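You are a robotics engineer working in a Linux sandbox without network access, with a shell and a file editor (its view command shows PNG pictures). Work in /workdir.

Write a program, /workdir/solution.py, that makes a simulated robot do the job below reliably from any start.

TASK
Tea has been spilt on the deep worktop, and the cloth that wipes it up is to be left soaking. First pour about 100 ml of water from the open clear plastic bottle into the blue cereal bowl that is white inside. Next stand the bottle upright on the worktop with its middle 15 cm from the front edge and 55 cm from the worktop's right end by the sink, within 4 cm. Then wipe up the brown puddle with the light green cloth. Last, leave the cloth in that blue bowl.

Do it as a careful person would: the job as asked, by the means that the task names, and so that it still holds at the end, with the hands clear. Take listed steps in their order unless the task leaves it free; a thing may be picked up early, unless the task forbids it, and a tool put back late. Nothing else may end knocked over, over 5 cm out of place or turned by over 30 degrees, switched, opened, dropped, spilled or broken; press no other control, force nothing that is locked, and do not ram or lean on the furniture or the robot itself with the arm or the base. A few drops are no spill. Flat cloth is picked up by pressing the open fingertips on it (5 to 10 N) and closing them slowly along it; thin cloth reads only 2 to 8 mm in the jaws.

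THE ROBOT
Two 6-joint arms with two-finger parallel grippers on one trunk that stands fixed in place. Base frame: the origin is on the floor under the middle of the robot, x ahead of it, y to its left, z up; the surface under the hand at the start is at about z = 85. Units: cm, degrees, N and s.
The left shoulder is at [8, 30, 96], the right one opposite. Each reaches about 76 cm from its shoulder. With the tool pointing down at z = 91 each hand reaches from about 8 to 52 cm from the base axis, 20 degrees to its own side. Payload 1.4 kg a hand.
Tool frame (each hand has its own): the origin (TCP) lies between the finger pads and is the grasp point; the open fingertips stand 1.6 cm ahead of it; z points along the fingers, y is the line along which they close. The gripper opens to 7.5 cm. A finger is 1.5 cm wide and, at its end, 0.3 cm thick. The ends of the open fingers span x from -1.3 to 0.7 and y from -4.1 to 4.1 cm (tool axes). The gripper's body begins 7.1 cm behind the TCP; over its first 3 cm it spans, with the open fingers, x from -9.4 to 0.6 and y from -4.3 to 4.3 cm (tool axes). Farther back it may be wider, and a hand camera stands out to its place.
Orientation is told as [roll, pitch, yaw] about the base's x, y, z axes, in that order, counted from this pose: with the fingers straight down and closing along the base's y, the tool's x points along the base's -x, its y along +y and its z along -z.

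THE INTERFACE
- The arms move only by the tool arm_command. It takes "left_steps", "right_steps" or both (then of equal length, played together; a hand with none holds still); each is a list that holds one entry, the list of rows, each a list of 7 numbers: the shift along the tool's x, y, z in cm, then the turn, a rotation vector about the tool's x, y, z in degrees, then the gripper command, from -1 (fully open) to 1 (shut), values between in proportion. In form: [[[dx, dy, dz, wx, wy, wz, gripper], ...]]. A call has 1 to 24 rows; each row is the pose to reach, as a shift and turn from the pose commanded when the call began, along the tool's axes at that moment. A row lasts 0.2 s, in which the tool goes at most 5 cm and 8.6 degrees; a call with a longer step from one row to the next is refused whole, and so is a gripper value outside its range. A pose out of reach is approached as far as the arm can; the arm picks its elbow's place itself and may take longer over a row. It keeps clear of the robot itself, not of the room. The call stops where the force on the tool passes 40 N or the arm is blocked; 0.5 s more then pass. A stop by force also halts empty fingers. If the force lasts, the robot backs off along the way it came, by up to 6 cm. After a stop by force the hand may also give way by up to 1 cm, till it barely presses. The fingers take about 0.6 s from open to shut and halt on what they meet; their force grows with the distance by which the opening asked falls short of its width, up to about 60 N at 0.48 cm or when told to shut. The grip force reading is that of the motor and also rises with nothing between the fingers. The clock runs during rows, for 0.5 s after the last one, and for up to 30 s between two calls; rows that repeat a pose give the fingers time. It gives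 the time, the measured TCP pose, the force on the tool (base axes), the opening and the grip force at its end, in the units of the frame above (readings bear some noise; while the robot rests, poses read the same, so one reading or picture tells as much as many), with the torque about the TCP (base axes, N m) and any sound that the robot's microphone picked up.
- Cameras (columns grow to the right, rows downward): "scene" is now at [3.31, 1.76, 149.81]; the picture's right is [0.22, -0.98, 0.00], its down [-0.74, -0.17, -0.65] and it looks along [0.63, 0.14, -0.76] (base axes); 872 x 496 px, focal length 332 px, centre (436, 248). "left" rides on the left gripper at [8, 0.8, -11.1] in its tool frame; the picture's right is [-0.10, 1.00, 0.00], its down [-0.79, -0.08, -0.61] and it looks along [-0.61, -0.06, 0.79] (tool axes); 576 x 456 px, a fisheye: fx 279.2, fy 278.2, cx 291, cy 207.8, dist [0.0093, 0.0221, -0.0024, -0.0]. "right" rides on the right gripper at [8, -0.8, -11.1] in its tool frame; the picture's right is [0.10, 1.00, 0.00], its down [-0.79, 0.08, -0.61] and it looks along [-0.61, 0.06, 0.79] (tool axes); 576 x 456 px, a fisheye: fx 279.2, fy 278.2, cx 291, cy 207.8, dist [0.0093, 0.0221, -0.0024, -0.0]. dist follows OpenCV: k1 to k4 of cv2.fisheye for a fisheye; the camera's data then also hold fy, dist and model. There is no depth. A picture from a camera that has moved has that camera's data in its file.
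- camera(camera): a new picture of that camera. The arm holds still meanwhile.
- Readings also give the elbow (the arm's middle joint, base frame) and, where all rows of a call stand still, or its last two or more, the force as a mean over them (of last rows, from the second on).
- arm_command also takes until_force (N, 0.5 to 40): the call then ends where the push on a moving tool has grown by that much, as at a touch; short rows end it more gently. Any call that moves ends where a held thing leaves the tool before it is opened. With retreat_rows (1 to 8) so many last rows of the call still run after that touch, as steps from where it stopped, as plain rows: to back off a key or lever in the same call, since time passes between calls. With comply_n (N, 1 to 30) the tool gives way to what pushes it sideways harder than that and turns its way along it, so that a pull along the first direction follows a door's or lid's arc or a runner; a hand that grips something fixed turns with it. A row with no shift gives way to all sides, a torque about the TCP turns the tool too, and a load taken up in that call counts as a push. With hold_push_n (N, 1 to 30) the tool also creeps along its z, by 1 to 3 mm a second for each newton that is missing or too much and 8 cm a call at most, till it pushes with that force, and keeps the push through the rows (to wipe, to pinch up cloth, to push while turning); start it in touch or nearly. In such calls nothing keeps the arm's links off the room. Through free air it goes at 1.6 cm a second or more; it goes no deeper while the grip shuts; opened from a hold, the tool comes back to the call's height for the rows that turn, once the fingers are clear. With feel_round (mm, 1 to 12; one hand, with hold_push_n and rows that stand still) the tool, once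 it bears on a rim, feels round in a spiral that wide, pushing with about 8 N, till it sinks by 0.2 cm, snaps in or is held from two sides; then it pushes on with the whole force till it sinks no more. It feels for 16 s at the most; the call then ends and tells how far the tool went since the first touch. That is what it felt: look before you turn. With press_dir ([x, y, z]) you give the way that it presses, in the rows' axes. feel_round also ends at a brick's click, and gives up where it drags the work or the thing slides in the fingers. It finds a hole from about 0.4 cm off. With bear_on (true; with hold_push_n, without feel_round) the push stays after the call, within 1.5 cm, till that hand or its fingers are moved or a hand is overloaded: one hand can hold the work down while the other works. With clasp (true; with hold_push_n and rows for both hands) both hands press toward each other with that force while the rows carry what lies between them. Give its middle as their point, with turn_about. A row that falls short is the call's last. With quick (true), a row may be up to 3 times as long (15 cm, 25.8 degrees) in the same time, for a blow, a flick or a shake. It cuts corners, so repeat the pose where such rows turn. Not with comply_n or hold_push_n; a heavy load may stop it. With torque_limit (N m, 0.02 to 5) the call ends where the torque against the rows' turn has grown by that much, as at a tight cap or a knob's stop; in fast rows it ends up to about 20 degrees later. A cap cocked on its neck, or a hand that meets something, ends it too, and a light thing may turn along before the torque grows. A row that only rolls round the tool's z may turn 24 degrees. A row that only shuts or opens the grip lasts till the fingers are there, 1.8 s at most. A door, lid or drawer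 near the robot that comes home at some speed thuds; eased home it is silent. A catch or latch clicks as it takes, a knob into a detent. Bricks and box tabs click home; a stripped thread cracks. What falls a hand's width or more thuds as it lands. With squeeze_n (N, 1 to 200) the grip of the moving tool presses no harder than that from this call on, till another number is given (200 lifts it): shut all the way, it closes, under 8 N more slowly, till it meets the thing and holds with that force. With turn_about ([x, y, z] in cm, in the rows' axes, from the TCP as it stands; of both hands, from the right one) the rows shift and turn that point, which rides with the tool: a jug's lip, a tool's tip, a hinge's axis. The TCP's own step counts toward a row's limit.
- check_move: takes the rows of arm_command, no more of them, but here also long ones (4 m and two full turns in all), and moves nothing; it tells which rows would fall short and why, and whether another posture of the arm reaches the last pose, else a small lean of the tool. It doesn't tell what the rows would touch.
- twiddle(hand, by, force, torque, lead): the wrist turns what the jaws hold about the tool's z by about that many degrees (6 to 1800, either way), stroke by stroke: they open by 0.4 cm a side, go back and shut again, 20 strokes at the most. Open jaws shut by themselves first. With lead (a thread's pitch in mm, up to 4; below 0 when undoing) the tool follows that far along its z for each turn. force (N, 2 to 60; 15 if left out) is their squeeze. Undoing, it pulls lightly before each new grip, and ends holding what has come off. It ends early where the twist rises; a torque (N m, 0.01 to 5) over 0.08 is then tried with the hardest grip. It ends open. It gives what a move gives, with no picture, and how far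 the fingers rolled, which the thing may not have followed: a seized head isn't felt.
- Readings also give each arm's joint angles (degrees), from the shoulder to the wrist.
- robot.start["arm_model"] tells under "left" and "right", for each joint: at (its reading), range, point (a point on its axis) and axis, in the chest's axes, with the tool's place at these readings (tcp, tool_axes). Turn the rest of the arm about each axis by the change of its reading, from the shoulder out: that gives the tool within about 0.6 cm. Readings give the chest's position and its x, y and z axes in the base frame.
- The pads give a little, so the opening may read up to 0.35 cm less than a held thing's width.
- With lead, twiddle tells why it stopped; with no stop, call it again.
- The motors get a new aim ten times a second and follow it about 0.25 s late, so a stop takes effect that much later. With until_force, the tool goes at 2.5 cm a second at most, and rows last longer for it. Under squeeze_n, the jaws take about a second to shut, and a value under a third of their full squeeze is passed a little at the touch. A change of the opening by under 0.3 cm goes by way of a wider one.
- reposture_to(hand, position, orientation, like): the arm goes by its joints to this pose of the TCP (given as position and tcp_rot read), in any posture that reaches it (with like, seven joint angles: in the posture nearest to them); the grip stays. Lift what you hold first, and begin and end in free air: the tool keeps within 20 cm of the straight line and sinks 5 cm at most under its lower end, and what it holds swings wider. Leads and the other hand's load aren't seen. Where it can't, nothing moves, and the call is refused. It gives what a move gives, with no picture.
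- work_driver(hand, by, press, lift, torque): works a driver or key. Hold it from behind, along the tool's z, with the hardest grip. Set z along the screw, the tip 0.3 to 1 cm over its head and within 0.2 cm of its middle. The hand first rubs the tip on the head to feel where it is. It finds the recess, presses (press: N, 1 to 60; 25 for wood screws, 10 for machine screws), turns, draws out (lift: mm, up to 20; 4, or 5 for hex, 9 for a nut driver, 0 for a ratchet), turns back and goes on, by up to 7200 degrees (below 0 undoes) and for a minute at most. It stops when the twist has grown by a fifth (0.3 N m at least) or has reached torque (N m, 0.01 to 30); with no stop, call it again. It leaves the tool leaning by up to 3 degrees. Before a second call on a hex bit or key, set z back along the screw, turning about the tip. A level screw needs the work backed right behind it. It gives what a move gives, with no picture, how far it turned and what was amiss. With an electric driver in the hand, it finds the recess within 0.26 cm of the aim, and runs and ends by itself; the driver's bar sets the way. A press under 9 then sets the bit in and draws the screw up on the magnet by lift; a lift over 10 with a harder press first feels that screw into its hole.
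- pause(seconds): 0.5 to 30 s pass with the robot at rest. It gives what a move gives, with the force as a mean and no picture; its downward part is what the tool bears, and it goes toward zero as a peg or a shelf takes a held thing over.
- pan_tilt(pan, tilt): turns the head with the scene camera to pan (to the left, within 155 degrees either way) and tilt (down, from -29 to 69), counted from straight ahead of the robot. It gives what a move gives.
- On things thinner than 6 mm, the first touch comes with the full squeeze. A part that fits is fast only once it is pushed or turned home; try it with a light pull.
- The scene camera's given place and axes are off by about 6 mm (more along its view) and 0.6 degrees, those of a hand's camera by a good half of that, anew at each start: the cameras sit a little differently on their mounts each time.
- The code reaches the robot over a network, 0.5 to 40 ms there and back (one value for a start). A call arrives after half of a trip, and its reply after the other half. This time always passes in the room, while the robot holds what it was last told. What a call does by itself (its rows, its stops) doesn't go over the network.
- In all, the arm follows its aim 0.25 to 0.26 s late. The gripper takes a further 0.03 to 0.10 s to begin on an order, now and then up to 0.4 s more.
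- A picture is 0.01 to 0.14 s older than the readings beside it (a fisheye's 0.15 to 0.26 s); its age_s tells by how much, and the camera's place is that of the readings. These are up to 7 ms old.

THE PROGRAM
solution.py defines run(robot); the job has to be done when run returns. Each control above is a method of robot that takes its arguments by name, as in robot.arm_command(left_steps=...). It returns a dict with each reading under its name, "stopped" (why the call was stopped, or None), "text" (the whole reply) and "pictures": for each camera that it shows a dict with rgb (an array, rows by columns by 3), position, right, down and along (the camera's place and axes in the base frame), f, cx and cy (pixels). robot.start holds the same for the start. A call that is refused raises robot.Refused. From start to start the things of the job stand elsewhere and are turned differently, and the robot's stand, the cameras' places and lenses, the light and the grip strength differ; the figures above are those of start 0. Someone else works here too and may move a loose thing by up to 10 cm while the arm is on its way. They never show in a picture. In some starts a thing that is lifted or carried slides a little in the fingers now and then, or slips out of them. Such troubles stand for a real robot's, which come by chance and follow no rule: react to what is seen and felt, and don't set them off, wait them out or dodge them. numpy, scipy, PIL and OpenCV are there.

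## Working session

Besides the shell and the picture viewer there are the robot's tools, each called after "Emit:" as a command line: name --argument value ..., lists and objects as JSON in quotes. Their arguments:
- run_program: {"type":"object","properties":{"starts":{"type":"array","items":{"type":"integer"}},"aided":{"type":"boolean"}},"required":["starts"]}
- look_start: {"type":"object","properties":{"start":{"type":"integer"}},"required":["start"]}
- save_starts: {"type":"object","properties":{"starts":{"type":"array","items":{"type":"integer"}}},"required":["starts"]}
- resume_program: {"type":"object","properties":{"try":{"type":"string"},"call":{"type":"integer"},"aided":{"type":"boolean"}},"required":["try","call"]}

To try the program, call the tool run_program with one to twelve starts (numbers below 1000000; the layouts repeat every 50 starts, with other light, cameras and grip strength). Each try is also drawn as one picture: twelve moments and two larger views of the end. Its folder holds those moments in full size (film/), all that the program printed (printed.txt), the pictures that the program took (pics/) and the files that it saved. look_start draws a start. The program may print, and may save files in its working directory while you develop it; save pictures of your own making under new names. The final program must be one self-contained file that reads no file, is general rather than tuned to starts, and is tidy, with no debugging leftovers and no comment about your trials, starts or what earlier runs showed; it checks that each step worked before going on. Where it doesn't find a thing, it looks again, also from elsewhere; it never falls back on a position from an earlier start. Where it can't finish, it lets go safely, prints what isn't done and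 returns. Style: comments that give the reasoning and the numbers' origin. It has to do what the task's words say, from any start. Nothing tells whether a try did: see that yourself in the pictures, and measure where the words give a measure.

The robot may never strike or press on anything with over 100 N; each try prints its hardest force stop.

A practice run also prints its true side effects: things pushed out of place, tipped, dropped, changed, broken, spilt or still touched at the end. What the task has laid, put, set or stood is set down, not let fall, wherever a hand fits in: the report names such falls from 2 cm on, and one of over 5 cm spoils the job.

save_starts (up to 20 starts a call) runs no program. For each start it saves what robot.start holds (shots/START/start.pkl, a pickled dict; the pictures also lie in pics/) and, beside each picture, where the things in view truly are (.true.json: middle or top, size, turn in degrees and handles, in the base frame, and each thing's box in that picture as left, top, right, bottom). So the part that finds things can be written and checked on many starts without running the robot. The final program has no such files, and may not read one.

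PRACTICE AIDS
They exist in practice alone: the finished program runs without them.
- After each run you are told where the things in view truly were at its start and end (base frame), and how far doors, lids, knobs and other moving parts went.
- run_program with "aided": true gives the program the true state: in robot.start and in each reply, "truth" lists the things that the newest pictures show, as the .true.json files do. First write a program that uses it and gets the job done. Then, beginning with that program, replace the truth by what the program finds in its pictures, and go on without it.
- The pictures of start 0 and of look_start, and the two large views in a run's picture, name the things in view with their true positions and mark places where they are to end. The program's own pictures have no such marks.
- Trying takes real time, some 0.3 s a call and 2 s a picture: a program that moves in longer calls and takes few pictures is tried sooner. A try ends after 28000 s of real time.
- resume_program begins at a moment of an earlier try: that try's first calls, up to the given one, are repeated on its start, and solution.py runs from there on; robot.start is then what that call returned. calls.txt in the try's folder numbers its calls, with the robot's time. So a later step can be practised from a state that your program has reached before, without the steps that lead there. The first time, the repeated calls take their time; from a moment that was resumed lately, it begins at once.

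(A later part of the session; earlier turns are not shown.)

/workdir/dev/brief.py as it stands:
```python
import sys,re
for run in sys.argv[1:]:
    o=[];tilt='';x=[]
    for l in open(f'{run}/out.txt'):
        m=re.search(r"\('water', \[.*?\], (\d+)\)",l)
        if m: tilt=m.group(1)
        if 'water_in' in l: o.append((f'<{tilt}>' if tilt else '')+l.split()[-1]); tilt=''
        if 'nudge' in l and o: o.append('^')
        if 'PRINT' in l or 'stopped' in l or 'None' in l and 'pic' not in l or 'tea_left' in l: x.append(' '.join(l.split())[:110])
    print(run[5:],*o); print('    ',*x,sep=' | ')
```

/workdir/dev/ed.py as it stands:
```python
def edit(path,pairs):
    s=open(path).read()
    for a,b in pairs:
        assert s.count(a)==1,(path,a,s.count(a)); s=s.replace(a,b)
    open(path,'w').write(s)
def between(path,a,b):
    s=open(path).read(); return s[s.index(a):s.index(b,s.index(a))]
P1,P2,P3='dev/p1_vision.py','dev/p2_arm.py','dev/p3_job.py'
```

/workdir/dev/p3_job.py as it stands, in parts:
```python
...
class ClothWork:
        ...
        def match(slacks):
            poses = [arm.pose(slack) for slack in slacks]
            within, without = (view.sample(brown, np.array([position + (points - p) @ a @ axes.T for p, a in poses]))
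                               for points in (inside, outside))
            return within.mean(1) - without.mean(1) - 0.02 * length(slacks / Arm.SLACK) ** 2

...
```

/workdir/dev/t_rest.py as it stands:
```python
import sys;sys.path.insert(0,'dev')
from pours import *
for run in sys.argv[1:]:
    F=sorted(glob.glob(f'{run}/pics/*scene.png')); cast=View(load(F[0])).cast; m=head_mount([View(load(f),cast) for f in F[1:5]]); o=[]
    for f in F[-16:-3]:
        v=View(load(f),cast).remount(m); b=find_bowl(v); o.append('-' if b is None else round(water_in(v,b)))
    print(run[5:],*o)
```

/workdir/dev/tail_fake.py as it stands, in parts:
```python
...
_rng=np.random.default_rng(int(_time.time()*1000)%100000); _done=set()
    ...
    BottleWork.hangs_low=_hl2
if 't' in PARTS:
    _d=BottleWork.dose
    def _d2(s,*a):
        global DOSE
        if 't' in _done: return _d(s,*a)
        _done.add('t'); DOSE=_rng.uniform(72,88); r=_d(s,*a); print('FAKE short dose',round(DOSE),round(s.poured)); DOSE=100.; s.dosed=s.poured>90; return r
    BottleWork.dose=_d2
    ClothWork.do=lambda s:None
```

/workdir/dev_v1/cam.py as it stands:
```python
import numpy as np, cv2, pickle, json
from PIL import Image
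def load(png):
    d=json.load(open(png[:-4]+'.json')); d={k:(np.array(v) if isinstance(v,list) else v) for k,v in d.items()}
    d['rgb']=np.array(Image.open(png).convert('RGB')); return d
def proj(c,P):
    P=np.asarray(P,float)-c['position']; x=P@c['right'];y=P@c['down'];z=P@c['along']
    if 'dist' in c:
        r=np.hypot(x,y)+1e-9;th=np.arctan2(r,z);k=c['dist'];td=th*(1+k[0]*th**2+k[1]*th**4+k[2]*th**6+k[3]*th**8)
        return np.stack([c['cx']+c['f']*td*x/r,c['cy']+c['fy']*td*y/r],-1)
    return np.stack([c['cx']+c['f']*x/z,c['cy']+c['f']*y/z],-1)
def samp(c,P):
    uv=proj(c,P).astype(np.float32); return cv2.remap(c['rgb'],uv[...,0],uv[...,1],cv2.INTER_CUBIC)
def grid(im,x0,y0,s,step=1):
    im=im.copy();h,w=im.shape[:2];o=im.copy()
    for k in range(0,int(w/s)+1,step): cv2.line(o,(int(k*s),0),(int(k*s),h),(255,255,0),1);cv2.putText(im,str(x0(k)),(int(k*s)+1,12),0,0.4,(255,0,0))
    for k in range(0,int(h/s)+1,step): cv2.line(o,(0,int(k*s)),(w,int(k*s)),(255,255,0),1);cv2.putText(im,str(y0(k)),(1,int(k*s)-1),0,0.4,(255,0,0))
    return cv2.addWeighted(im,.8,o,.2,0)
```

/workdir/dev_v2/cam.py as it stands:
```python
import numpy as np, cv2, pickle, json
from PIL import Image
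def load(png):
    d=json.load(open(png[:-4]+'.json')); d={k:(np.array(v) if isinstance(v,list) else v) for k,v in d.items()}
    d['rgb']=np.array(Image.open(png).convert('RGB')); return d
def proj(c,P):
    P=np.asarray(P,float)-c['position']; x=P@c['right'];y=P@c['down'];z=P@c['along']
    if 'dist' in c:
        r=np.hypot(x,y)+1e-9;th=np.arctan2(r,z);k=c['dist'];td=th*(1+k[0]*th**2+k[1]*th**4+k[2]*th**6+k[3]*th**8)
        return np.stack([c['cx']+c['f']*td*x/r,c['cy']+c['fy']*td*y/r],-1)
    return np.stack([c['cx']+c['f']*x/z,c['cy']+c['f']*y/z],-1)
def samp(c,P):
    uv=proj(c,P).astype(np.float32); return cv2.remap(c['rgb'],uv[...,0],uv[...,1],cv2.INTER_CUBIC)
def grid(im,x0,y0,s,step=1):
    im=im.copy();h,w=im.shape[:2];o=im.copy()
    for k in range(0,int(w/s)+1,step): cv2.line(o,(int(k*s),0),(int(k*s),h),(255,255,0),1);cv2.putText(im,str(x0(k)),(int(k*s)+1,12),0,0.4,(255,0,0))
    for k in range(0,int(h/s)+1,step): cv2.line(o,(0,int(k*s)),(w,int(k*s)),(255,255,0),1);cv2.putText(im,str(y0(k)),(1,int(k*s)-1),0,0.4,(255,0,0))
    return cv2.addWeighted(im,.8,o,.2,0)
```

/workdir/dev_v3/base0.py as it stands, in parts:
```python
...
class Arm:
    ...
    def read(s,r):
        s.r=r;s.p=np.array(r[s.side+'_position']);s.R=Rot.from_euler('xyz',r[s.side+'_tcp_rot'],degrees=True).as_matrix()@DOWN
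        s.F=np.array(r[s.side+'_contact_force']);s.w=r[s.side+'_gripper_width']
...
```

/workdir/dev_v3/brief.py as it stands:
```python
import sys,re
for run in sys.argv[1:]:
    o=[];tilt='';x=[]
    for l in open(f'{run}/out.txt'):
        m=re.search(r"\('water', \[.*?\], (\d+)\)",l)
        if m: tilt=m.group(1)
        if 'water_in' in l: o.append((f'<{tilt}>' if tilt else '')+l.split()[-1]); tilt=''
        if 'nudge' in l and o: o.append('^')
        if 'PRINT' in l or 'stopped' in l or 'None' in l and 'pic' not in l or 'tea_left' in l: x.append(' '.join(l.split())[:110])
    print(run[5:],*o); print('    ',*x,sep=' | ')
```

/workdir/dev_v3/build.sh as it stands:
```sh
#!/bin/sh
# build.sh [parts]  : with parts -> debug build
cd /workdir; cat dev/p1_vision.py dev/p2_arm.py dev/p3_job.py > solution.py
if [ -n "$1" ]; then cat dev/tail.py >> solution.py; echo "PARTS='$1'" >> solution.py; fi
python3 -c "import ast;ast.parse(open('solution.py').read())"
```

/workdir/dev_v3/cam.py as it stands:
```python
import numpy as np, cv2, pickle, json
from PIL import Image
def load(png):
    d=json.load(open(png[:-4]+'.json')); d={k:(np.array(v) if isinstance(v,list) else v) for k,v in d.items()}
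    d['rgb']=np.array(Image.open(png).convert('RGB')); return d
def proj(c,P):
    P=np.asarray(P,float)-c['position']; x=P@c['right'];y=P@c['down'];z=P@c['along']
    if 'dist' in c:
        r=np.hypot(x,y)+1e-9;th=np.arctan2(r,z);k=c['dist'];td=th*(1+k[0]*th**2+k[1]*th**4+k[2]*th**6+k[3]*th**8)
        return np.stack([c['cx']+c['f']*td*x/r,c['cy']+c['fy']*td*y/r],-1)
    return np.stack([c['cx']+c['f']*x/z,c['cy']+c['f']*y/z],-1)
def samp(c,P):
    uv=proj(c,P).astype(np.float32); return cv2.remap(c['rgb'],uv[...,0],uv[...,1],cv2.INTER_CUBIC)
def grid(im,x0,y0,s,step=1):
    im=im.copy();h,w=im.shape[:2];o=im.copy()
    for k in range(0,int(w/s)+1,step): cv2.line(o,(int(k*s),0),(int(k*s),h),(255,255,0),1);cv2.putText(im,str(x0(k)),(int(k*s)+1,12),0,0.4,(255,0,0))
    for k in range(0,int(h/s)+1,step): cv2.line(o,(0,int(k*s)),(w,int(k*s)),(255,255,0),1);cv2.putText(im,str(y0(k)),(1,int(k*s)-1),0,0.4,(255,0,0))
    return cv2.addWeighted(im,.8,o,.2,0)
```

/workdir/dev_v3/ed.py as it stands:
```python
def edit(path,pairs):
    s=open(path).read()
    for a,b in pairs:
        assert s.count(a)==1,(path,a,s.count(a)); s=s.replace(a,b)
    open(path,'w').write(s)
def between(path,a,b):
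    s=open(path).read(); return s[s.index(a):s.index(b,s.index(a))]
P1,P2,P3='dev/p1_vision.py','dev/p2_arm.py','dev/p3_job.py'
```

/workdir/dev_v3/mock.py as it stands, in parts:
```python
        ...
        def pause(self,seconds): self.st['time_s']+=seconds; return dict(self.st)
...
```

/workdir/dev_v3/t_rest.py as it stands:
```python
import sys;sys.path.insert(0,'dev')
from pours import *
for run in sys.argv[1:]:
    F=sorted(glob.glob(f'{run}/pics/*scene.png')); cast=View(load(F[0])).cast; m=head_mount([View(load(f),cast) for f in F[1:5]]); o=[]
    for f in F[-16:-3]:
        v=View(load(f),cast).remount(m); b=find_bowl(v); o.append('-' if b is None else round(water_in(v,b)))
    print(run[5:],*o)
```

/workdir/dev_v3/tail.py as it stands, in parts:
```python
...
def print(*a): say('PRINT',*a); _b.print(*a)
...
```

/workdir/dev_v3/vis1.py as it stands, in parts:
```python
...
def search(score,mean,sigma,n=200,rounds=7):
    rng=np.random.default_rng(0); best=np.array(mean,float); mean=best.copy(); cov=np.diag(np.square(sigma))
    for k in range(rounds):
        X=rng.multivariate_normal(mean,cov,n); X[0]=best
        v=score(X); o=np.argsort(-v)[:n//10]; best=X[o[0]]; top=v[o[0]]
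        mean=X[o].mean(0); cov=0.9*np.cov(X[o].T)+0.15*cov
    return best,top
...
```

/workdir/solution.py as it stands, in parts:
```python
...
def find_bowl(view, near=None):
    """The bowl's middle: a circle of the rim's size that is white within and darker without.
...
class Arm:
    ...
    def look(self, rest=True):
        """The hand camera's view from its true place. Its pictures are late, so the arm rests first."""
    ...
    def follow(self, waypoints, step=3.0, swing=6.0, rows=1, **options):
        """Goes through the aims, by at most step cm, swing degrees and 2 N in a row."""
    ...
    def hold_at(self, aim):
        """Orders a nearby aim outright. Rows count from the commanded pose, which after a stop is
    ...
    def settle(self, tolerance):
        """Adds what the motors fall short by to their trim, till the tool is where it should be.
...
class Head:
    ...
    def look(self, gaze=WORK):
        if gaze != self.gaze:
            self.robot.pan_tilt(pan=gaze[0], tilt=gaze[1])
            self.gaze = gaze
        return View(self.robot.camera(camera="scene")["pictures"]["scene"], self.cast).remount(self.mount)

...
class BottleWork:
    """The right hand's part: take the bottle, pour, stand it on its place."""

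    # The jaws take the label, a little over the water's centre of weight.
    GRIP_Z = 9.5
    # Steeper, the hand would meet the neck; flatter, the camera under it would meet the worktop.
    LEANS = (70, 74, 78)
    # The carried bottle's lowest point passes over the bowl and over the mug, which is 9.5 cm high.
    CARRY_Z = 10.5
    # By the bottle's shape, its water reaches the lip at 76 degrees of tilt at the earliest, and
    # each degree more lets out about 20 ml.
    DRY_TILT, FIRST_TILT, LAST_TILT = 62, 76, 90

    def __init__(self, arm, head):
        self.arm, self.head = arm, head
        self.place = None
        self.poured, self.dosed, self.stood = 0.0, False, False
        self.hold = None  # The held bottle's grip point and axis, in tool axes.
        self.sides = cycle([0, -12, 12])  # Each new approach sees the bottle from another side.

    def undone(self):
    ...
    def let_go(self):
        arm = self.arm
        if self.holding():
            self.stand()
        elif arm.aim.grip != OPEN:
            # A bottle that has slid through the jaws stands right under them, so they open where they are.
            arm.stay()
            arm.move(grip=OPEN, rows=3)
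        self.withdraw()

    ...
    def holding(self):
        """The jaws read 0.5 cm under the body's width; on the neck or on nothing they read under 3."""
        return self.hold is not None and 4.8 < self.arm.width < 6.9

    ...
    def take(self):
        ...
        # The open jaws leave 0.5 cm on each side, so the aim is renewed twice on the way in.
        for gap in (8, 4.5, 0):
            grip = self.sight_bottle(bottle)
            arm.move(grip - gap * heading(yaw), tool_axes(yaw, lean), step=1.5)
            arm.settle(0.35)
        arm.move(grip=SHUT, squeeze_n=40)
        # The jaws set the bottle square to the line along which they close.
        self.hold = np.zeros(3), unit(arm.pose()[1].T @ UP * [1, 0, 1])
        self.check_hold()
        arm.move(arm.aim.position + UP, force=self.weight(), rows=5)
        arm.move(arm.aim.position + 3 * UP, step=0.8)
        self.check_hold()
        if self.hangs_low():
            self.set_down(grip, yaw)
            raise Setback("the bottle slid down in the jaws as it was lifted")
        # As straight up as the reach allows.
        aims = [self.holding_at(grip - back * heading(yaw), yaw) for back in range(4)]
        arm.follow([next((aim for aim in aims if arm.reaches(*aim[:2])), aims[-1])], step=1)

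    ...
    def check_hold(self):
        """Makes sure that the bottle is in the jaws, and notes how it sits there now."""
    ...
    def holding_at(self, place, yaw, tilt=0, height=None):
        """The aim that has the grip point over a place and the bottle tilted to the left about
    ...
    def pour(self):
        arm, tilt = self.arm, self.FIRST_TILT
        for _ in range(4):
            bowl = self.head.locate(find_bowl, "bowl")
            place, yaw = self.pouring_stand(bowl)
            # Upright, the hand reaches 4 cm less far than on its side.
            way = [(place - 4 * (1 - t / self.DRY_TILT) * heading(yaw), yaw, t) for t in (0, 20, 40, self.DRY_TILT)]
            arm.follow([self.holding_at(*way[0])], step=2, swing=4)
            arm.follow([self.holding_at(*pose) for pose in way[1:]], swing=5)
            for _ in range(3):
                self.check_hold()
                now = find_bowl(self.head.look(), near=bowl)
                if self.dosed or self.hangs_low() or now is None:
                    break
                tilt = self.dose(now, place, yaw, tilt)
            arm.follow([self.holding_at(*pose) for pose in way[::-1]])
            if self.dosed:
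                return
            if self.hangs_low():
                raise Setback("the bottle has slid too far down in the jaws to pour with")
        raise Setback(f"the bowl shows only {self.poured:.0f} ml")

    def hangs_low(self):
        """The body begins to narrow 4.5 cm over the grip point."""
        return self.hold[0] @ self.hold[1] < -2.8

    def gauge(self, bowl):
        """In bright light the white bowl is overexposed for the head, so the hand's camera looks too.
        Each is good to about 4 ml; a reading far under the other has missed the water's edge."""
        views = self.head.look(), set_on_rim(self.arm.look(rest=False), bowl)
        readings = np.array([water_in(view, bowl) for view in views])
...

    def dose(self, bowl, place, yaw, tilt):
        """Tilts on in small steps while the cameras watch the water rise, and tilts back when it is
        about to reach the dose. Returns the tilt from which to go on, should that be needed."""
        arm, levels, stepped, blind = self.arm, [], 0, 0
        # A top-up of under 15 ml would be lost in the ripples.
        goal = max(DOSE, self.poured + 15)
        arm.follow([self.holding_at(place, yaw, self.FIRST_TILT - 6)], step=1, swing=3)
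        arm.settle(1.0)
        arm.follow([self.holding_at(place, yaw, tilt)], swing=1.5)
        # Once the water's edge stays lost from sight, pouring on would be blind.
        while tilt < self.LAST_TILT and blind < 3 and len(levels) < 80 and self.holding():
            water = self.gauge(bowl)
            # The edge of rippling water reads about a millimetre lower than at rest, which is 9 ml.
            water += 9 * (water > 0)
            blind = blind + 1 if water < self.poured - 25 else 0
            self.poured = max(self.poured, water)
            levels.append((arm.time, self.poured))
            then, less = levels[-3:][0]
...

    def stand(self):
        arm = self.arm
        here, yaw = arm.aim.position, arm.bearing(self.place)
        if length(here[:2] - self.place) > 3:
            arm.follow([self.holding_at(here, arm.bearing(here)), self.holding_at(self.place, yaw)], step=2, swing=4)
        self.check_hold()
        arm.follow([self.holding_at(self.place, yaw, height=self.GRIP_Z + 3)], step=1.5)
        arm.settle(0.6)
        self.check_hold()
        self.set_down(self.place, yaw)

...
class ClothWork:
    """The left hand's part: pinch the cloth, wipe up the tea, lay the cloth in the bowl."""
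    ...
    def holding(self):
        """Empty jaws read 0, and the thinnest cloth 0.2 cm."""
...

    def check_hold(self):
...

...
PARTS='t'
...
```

```bash
cd /workdir; python3 dev/brief.py runs/021_start1250 runs/021_start1308 runs/021_start1362 | sed -E 's/(<[0-9]+>)?0\/0 //g; s/(\^ )+/^ /g' | cut -c1-900; python3 dev/t_rest.py runs/021_* | cut -c1-70
```

```text
021_start1250 ^ <81>0/23 23/23 23/23 ^ <81>28/23 28/40 <81>38/45 ^ <82>44/52 50/57 54/61 <82>58/67 64/66 66/70 67/71 <62>82/82 <81>82/77 ^ 82/85 82/84 82/84 ^ 82/82 <81>82/82 82/84 ^ <82>82/84 82/84 82/85 ^ <82>93/95 <62>84/85 <81>84/85 ^ <82>84/85 84/85 84/87 ^ <82>84/87 84/87 84/87 ^ 95/98 <62>85/85 <81>85/87 ^ 85/87 <81>85/85 85/87 ^ <82>85/87 85/87 85/87 ^ 85/88 85/87 85/88 ^ <83>98/100 <62>88/90 <81>88/90 ^ <82>88/92 88/92 <82>88/90 ^ 88/90 <82>88/88 88/92 ^ 88/92 88/92 <82>88/92 ^ <82>88/102 <62>90/90
     | PRINT FAKE short dose 81 82 | PRINT Not done: wiping up the tea; leaving the cloth in the bowl.
021_start1308 ^ 23/23 23/23 31/28 ^ <82>32/23 45/39 52/53 63/61 <62>79/71 <80>79/68 ^ <80>80/68 80/71 <80>79/70 ^ <81>79/70 <81>79/70 79/71 ^ <81>79/68 79/70 79/70 ^ <82>79/68 93/84 <61>80/73 <81>82/73 ^ <81>82/68 82/68 82/70 ^ <82>82/73 95/85 <61>84/74 <81>84/73 ^ <82>84/71 <82>95/87 <61>84/74 <81>84/76 ^ 84/74 84/74 84/74 ^ <82>84/71 97/85 <61>84/76 <81>84/76 ^ <81>84/76 84/76 <81>84/71 ^ <82>84/76 <82>97/87 <61>84/76 <81>84/73 ^ <81>84/74 84/76 84/76 ^ <82>84/73 84/76 <82>84/76 ^ <82>84/76 84/73 <82>84/77 ^ <83>84/74 98/90 <61>90/80 <81>92/82 ^ <82>90/82 92/80 92/82 ^ 92/80 <82>102/93 <61>92/84 <81>92/80 ^ <81>92/82 92/82 92/82 ^ <82>92/82 92/82 92/80 ^ <82>92/82 <82>92/82 92/82 ^ 92/80 92/82 92/82 ^ <83>92/82 104/95 <61>93/84 <82>93/84 ^ 93/82 93/84 93/84 ^ <83>93/85 <83>105/97 <61>93/87
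     | PRINT FAKE short dose 77 75 | PRINT Not done: wiping up the tea; leaving the cloth in the bowl.
021_start1362 ^ <81>23/23 23/24 23/33 ^ <82>43/30 43/31 56/44 52/50 60/50 57/58 64/58 67/66 <62>82/80 <81>84/82 ^ 84/77 <81>84/77 84/77 ^ 84/76 84/76 84/76 ^ <82>84/77 97/92 <62>84/80 <81>84/79 ^ <81>84/80 82/82 84/82 ^ <82>84/77 82/77 84/77 ^ 84/80 <82>82/80 82/79 ^ <82>82/77 98/92 <61>87/82 <81>85/80 ^ 85/79 85/79 85/80 ^ <82>85/80 85/80 <82>85/77 ^ 98/95 <61>88/85 <81>88/80 ^ <82>88/80 87/84 87/84 ^ <82>88/84 <82>100/93 <62>88/85 ^ <82>88/82 ^ <82>88/82 <82>90/82 <82>100/93 <62>90/87 <81>90/84 ^ <81>90/82 <81>90/80 <82>90/80 ^ 92/84 <82>92/82 92/80 ^ <82>92/82 92/80 <82>90/84 ^ <82>92/84 92/85 92/84 ^ <83>92/84 92/84 <83>92/84 ^ <83>104/97 <62>97/90
     | PRINT FAKE short dose 74 81 | PRINT Not done: wiping up the tea; leaving the cloth in the bowl.
021_start1250 90 88 88 88 90 88 90 90 88 88 90 88 90
021_start1308 92 93 105 93 93 93 95 95 95 95 95 107 95
021_start1362 92 90 92 90 90 90 90 92 92 92 92 104 95
021_start1432 87 87 87 87 87 87 85 85 87 87 87 87 87
021_start1480 0 0 0 23 23 30 47 54 66 67 70 79 90
```

```bash
cd /workdir && cat dev/show.py | head -30; grep -n -B3 'water_in 97/92\|water_in 67/66' runs/021_start1362/out.txt | head -12; grep -n -A14 'water_in 97/92' runs/021_start1362/out.txt | cut -c1-120 | head -9;  ls runs/021_start1362/pics | sed -n '1,400p' | grep scene.png | tr '\n' ' ' | cut -c1-900
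```

```text
import sys,glob;sys.path.insert(0,'/workdir/dev')
from mont import *
from cam import *
def tile(f,centre=(57,10,87),half=24,size=(432,342)):
    c=load(f); im=Image.fromarray(c['rgb'])
    if 'scene' in f:
        u,v=proj(c,centre); s=c['f']*half/np.linalg.norm(np.array(centre)-c['position'])
        im=im.crop((int(u-s),int(v-s*.79),int(u+s),int(v+s*.79)))
    else: im=im.rotate(180)
    im=im.resize(size,Image.LANCZOS); ImageDraw.Draw(im).text((3,2),f.split('/')[-3][-9:]+' '+f.split('/')[-1][:-4],fill=(255,255,0)); return np.array(im)
if __name__=='__main__':
    # show.py x,y half cols files...
    xy=[float(a) for a in sys.argv[1].split(',')]; cols=int(sys.argv[3]); w=min(1728//cols,576)
    mont([tile(f,(xy+[87])[:3],float(sys.argv[2]),(w,int(w*.79))) for f in sys.argv[4:]],'/workdir/pics/v.png',cols)
125-    water_in 64/58
126-  [111] pic scene
127-  [112] pic right
128:    water_in 67/66
--
167-    water_in 84/77
168-  [146] pic scene
169-  [147] pic right
170:    water_in 97/92
170:    water_in 97/92
171-[148] t=84.6 r p [ 58.91  -6.99 101.46] lean 80 err [ 0.05  0.32 -1.4 ] [-0.7  1.   0.2] F 3.3 w 5.85 47s
172-  [150] pic scene ('water', [58.0, -6.2, 101.9], 62)
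173-  [151] pic right
174-    water_in 84/80
175-  [153] pic right
176-    fit_label [ 64.18 -13.63  97.15  -0.53   0.72   0.46   0.82]
177-  hold [-0.07  0.02  0.28] [-0.94 -0.   -0.34]
178-  [154] pic scene
000_scene.png 007_scene.png 009_scene.png 011_scene.png 013_scene.png 014_scene.png 016_scene.png 017_scene.png 019_scene.png 040_scene.png 046_scene.png 049_scene.png 052_scene.png 055_scene.png 058_scene.png 061_scene.png 064_scene.png 067_scene.png 070_scene.png 073_scene.png 076_scene.png 079_scene.png 082_scene.png 085_scene.png 088_scene.png 091_scene.png 094_scene.png 097_scene.png 100_scene.png 103_scene.png 106_scene.png 109_scene.png 112_scene.png 115_scene.png 119_scene.png 123_scene.png 126_scene.png 129_scene.png 132_scene.png 135_scene.png 138_scene.png 141_scene.png 144_scene.png 147_scene.png 150_scene.png 154_scene.png 158_scene.png 161_scene.png 164_scene.png 167_scene.png 170_scene.png 173_scene.png 176_scene.png 179_scene.png 182_scene.png 185_scene.png 188_scene.png 191_scene.png 194_scene.png 198_scene.png 201_scene.png 206_scene.png 209_scene.png 212_scene.png 215_
```

```bash
cd /workdir && P=runs/021_start1362/pics; python3 dev/show.py 50.3,3.9,88.5 8 4 $P/112_scene.png $P/115_scene.png $P/144_scene.png $P/147_scene.png; cp pics/v.png pics/v1.png; python3 - <<'E'
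import sys; sys.path.insert(0,'dev')
from cam import *
from PIL import Image
P='runs/021_start1362/pics/'
ims=[]
for n in (113,116,145,148):
    c=load(P+f'{n}_right.png'); u,v=proj(c,(50.3,3.9,88)); 
    ims.append(np.array(Image.fromarray(c['rgb']).crop((int(u-110),int(v-110),int(u+110),int(v+110))).resize((432,432),Image.LANCZOS)))
a=np.array(Image.open('pics/v1.png').convert('RGB'))
Image.fromarray(np.vstack([a,np.hstack(ims)])).save('pics/v.png')
E
```

```text
(no output)
```

View /workdir/pics/v.png

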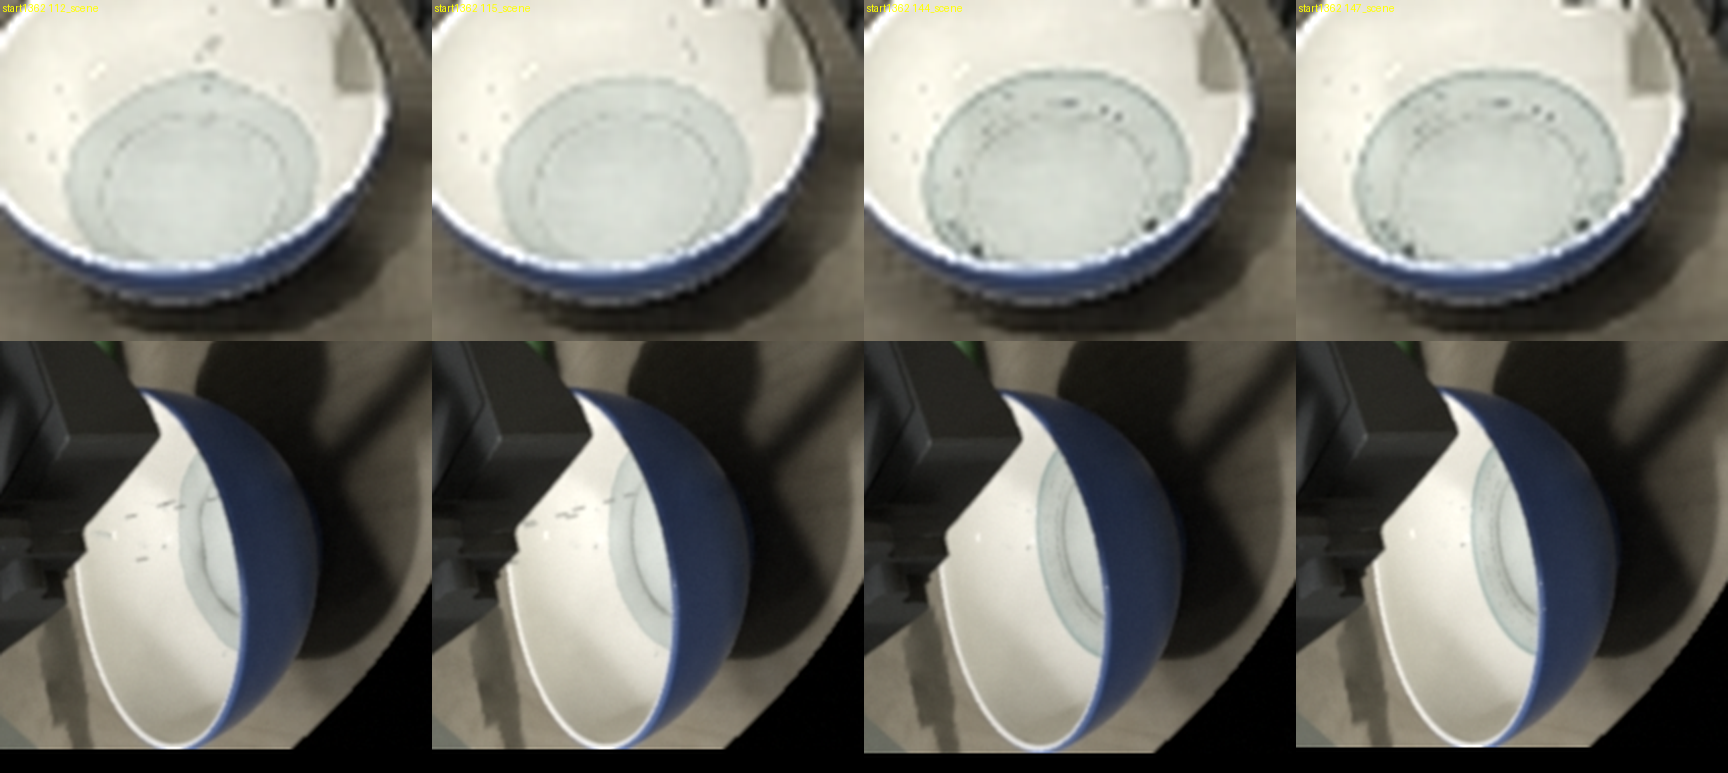

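```bash
cd /workdir && P=runs/021_start1362/pics; python3 dev/show.py 50.6,4.8,89 8.5 4 $P/147_scene.png $P/150_scene.png $P/154_scene.png $P/194_scene.png; cp pics/v.png pics/v1.png; python3 - <<'E'
import sys; sys.path.insert(0,'dev')
from cam import *
from PIL import Image
P='runs/021_start1362/pics/'
ims=[]
for n in (148,151,155,195):
    c=load(P+f'{n}_right.png'); u,v=proj(c,(50.3,3.9,88)); 
    ims.append(np.array(Image.fromarray(c['rgb']).crop((int(u-90),int(v-70),int(u+50),int(v+70))).resize((432,432),Image.LANCZOS)))
a=np.array(Image.open('pics/v1.png').convert('RGB'))
Image.fromarray(np.vstack([a,np.hstack(ims)])).save('pics/v.png')
E
```

```text
(no output)
```

View /workdir/pics/v.png

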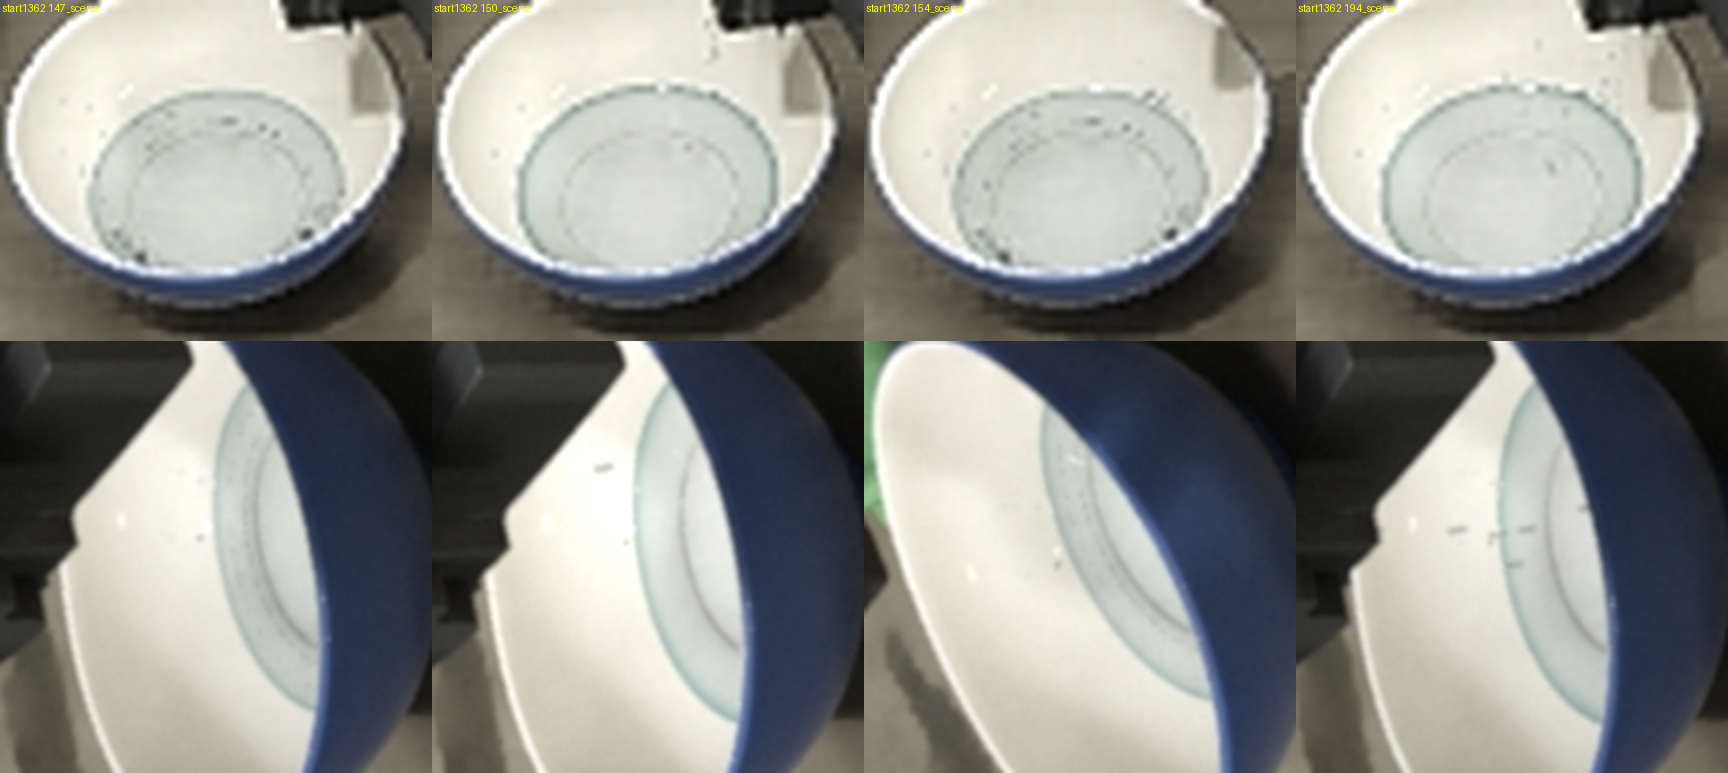

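```bash
cd /workdir && python3 - <<'E'
import pickle,glob,re,numpy as np
from scipy.spatial.transform import Rotation as R
for d in sorted(glob.glob('runs/01[789]_*')+glob.glob('runs/020_*')):
    L=pickle.load(open(d+'/log.pkl','rb')); lines=open(d+'/out.txt').read().split('\n')
    ev=[];idx=None
    for l in lines:
        m=re.match(r'\s*\[(\d+)\]',l)
        if m: idx=int(m.group(1))
        m=re.search(r'water_in (\d+)/(\d+)',l)
        if m: ev.append((idx,max(int(m.group(1)),int(m.group(2)))))
    a,b=ev[0][0],ev[-2][0]; first=next(i for i,w in ev if w>0)
    rs=[(i+1,R.from_euler('xyz',k['orientation'],degrees=True)) for i,(n,k,r) in enumerate(L) if n=='reposture_to' and a<i+1<b]
    t=77+np.r_[0,np.cumsum([np.degrees((x[1].inv()*y[1]).magnitude()) for x,y in zip(rs,rs[1:])])]
    print(d[-9:],'first %.1f end %.1f rest %d;'%([x for (i,_),x in zip(rs,t) if i<first][-1],t[-1],ev[-1][1]),end=' ')
E
```

```text
7_start10 first 82.9 end 85.1 rest 104; _start103 first 81.0 end 83.5 rest 95; _start159 first 82.0 end 84.8 rest 102; 7_start17 first 82.0 end 84.7 rest 104; _start229 first 81.0 end 84.0 rest 104; 7_start61 first 81.0 end 83.8 rest 105; _start102 first 81.0 end 83.3 rest 97; _start154 first 83.0 end 85.4 rest 104; _start205 first 81.0 end 84.1 rest 109; _start256 first 82.0 end 83.8 rest 104; _start307 first 83.0 end 86.0 rest 105; _start363 first 83.0 end 85.3 rest 105; _start414 first 83.0 end 85.5 rest 105; _start465 first 81.0 end 83.0 rest 107; 8_start51 first 81.0 end 83.1 rest 98; _start516 first 81.0 end 83.5 rest 102; _start568 first 83.0 end 84.9 rest 102; _start619 first 82.0 end 84.5 rest 112; _start670 first 81.0 end 83.4 rest 100; _start721 first 82.9 end 85.4 rest 102; _start773 first 80.0 end 82.3 rest 97; _start824 first 79.0 end 81.9 rest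 95; _start875 first 80.0 end 82.8 rest 98; _start926 first 81.0 end 83.7 rest 104; start1033 first 82.0 end 83.9 rest 105; start1084 first 81.0 end 83.6 rest 100; start1135 first 81.0 end 83.3 rest 102; start1186 first 79.0 end 81.6 rest 90; start1237 first 81.0 end 83.7 rest 104; _start981 first 81.0 end 83.2 rest 102; 
```

```bash
cd /workdir && python3 - <<'E'
exec(open('dev/ed.py').read())
s=open(P3).read()
a=s.index("    def dose(self"); b=s.index("    def stand(self")
new='''    def stream(self, bowl, place, yaw):
        """Tilts on in small steps while the cameras watch the water rise, till it is about to reach
        the dose or they no longer show it. Returns the tilt reached."""
        arm, tilt, levels, stepped, blind = self.arm, self.FIRST_TILT, [], 0, 0
        self.tilt_to(place, yaw, tilt)
        while tilt < (self.LAST_TILT if self.poured else self.WET_TILT) and blind < 3 and self.holding():
            water = self.gauge(bowl)
            # Under a stream the water's edge reads about a millimetre lower than at rest, which is 9 ml.
            water += 9 * (water > 0)
            blind = blind + 1 if water < self.poured - 25 else 0
            self.poured = max(self.poured, water)
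            levels.append((arm.time, self.poured))
            then, less = levels[-3:][0]
            flow = min((self.poured - less) / max(arm.time - then, 1), 25)
            # Nearly a second's flow is in the air or still follows once the arm is told to end it.
            if self.poured + max(0.8 * flow, 4) > DOSE:
                break
            # At a steady tilt the flow dies away over some 3.5 s; a step takes 1.5 s to show.
            lacking = DOSE + 5 - self.poured - 3.5 * flow
            if lacking > 8 and not blind and arm.time > stepped + (1.5 if self.poured else 0):
                tilt += min(lacking / 35, 1)
                arm.hold_at(self.holding_at(place, yaw, tilt))
                stepped = arm.time
            else:
                arm.pause()
        return tilt

    def tilt_to(self, place, yaw, tilt):
        """The last 6 degrees go slowly, so that the water does not slosh."""
        self.arm.follow([self.holding_at(place, yaw, tilt - 6)], step=1, swing=3)
        self.arm.follow([self.holding_at(place, yaw, tilt)], swing=1.5)

    def dose(self, bowl, place, yaw):
        """Pours the bulk in one stream. Only still water reads true, so what then lacks is added
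        in sips, each judged at rest."""
        arm, tilt = self.arm, self.stream(bowl, place, yaw)
        while True:
            arm.follow([self.holding_at(place, yaw, self.DRY_TILT)], swing=5)
            arm.pause(2.5)
            water = self.gauge(bowl)
            self.poured = water or self.poured
            self.dosed, blind = self.poured > DOSE - 8, water < self.poured
            if self.dosed or blind or tilt >= self.LAST_TILT:
                return
            self.check_hold()
            tilt += min((DOSE - water) / 30, 1)
            self.tilt_to(place, yaw, tilt)
            arm.pause(3)

'''
new=new.replace("""        self.tilt_to(place, yaw, tilt)
        while tilt <""","""        arm.follow([self.holding_at(place, yaw, tilt - 6)], step=1, swing=3)
        arm.settle(1.0)
        arm.follow([self.holding_at(place, yaw, tilt)], swing=1.5)
        while tilt <""")
i=new.index("    def tilt_to"); j=new.index("    def dose")
new=new[:i]+new[j:]
new=new.replace("            self.tilt_to(place, yaw, tilt)\n","            arm.follow([self.holding_at(place, yaw, tilt)], swing=1.5)\n")
open(P3,'w').write(s[:a]+new+s[b:])
edit(P3,[("""    # each degree more lets out about 20 ml.
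    DRY_TILT, FIRST_TILT, LAST_TILT = 62, 76, 90
""","""    # each degree more lets out about 20 ml, so by 84 degrees some has to show in the bowl.
    DRY_TILT, FIRST_TILT, WET_TILT, LAST_TILT = 62, 76, 84.5, 90
"""),
("""        arm, tilt = self.arm, self.FIRST_TILT
        for _ in range(4):
            bowl = self.head""","""        arm = self.arm
        for _ in range(4):
            bowl = self.head"""),
("""            for _ in range(3):
                self.check_hold()
                now = find_bowl(self.head.look(), near=bowl)
                if self.dosed or self.hangs_low() or now is None:
                    break
                tilt = self.dose(now, place, yaw, tilt)
""","""            self.check_hold()
            # The bowl may have been moved while the hand was on its way.
            bowl = find_bowl(self.head.look(), near=bowl)
            if bowl is not None and not self.hangs_low():
                self.dose(bowl, place, yaw)
""")])
s=open('dev/tail_fake.py').read()
s=s[:s.index("if 't' in PARTS")]+'''if 't' in PARTS:
    _d=BottleWork.stream
    def _d2(s,*a):
        global DOSE
        DOSE=_rng.uniform(72,88); r=_d(s,*a); print('FAKE short dose',round(DOSE)); DOSE=100.; return r
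    BottleWork.stream=_d2
    ClothWork.do=lambda s:None
'''
open('dev/tail_fake.py','w').write(s)
E
python3 dev/mock.py 0 && dev/build.sh t && cat dev/tail_fake.py >> solution.py && python3 -c "import ast;ast.parse(open('solution.py').read())"
```

```text
Done, with 100 ml in the bowl.
0 time 108 calls 45 pics 45 worst 0.01 right [ 35.75 -29.1   98.39] cpu 1.2 (0, 70) (0, 55) (1.0, 30) 7 (5.0, 2, 30)
```

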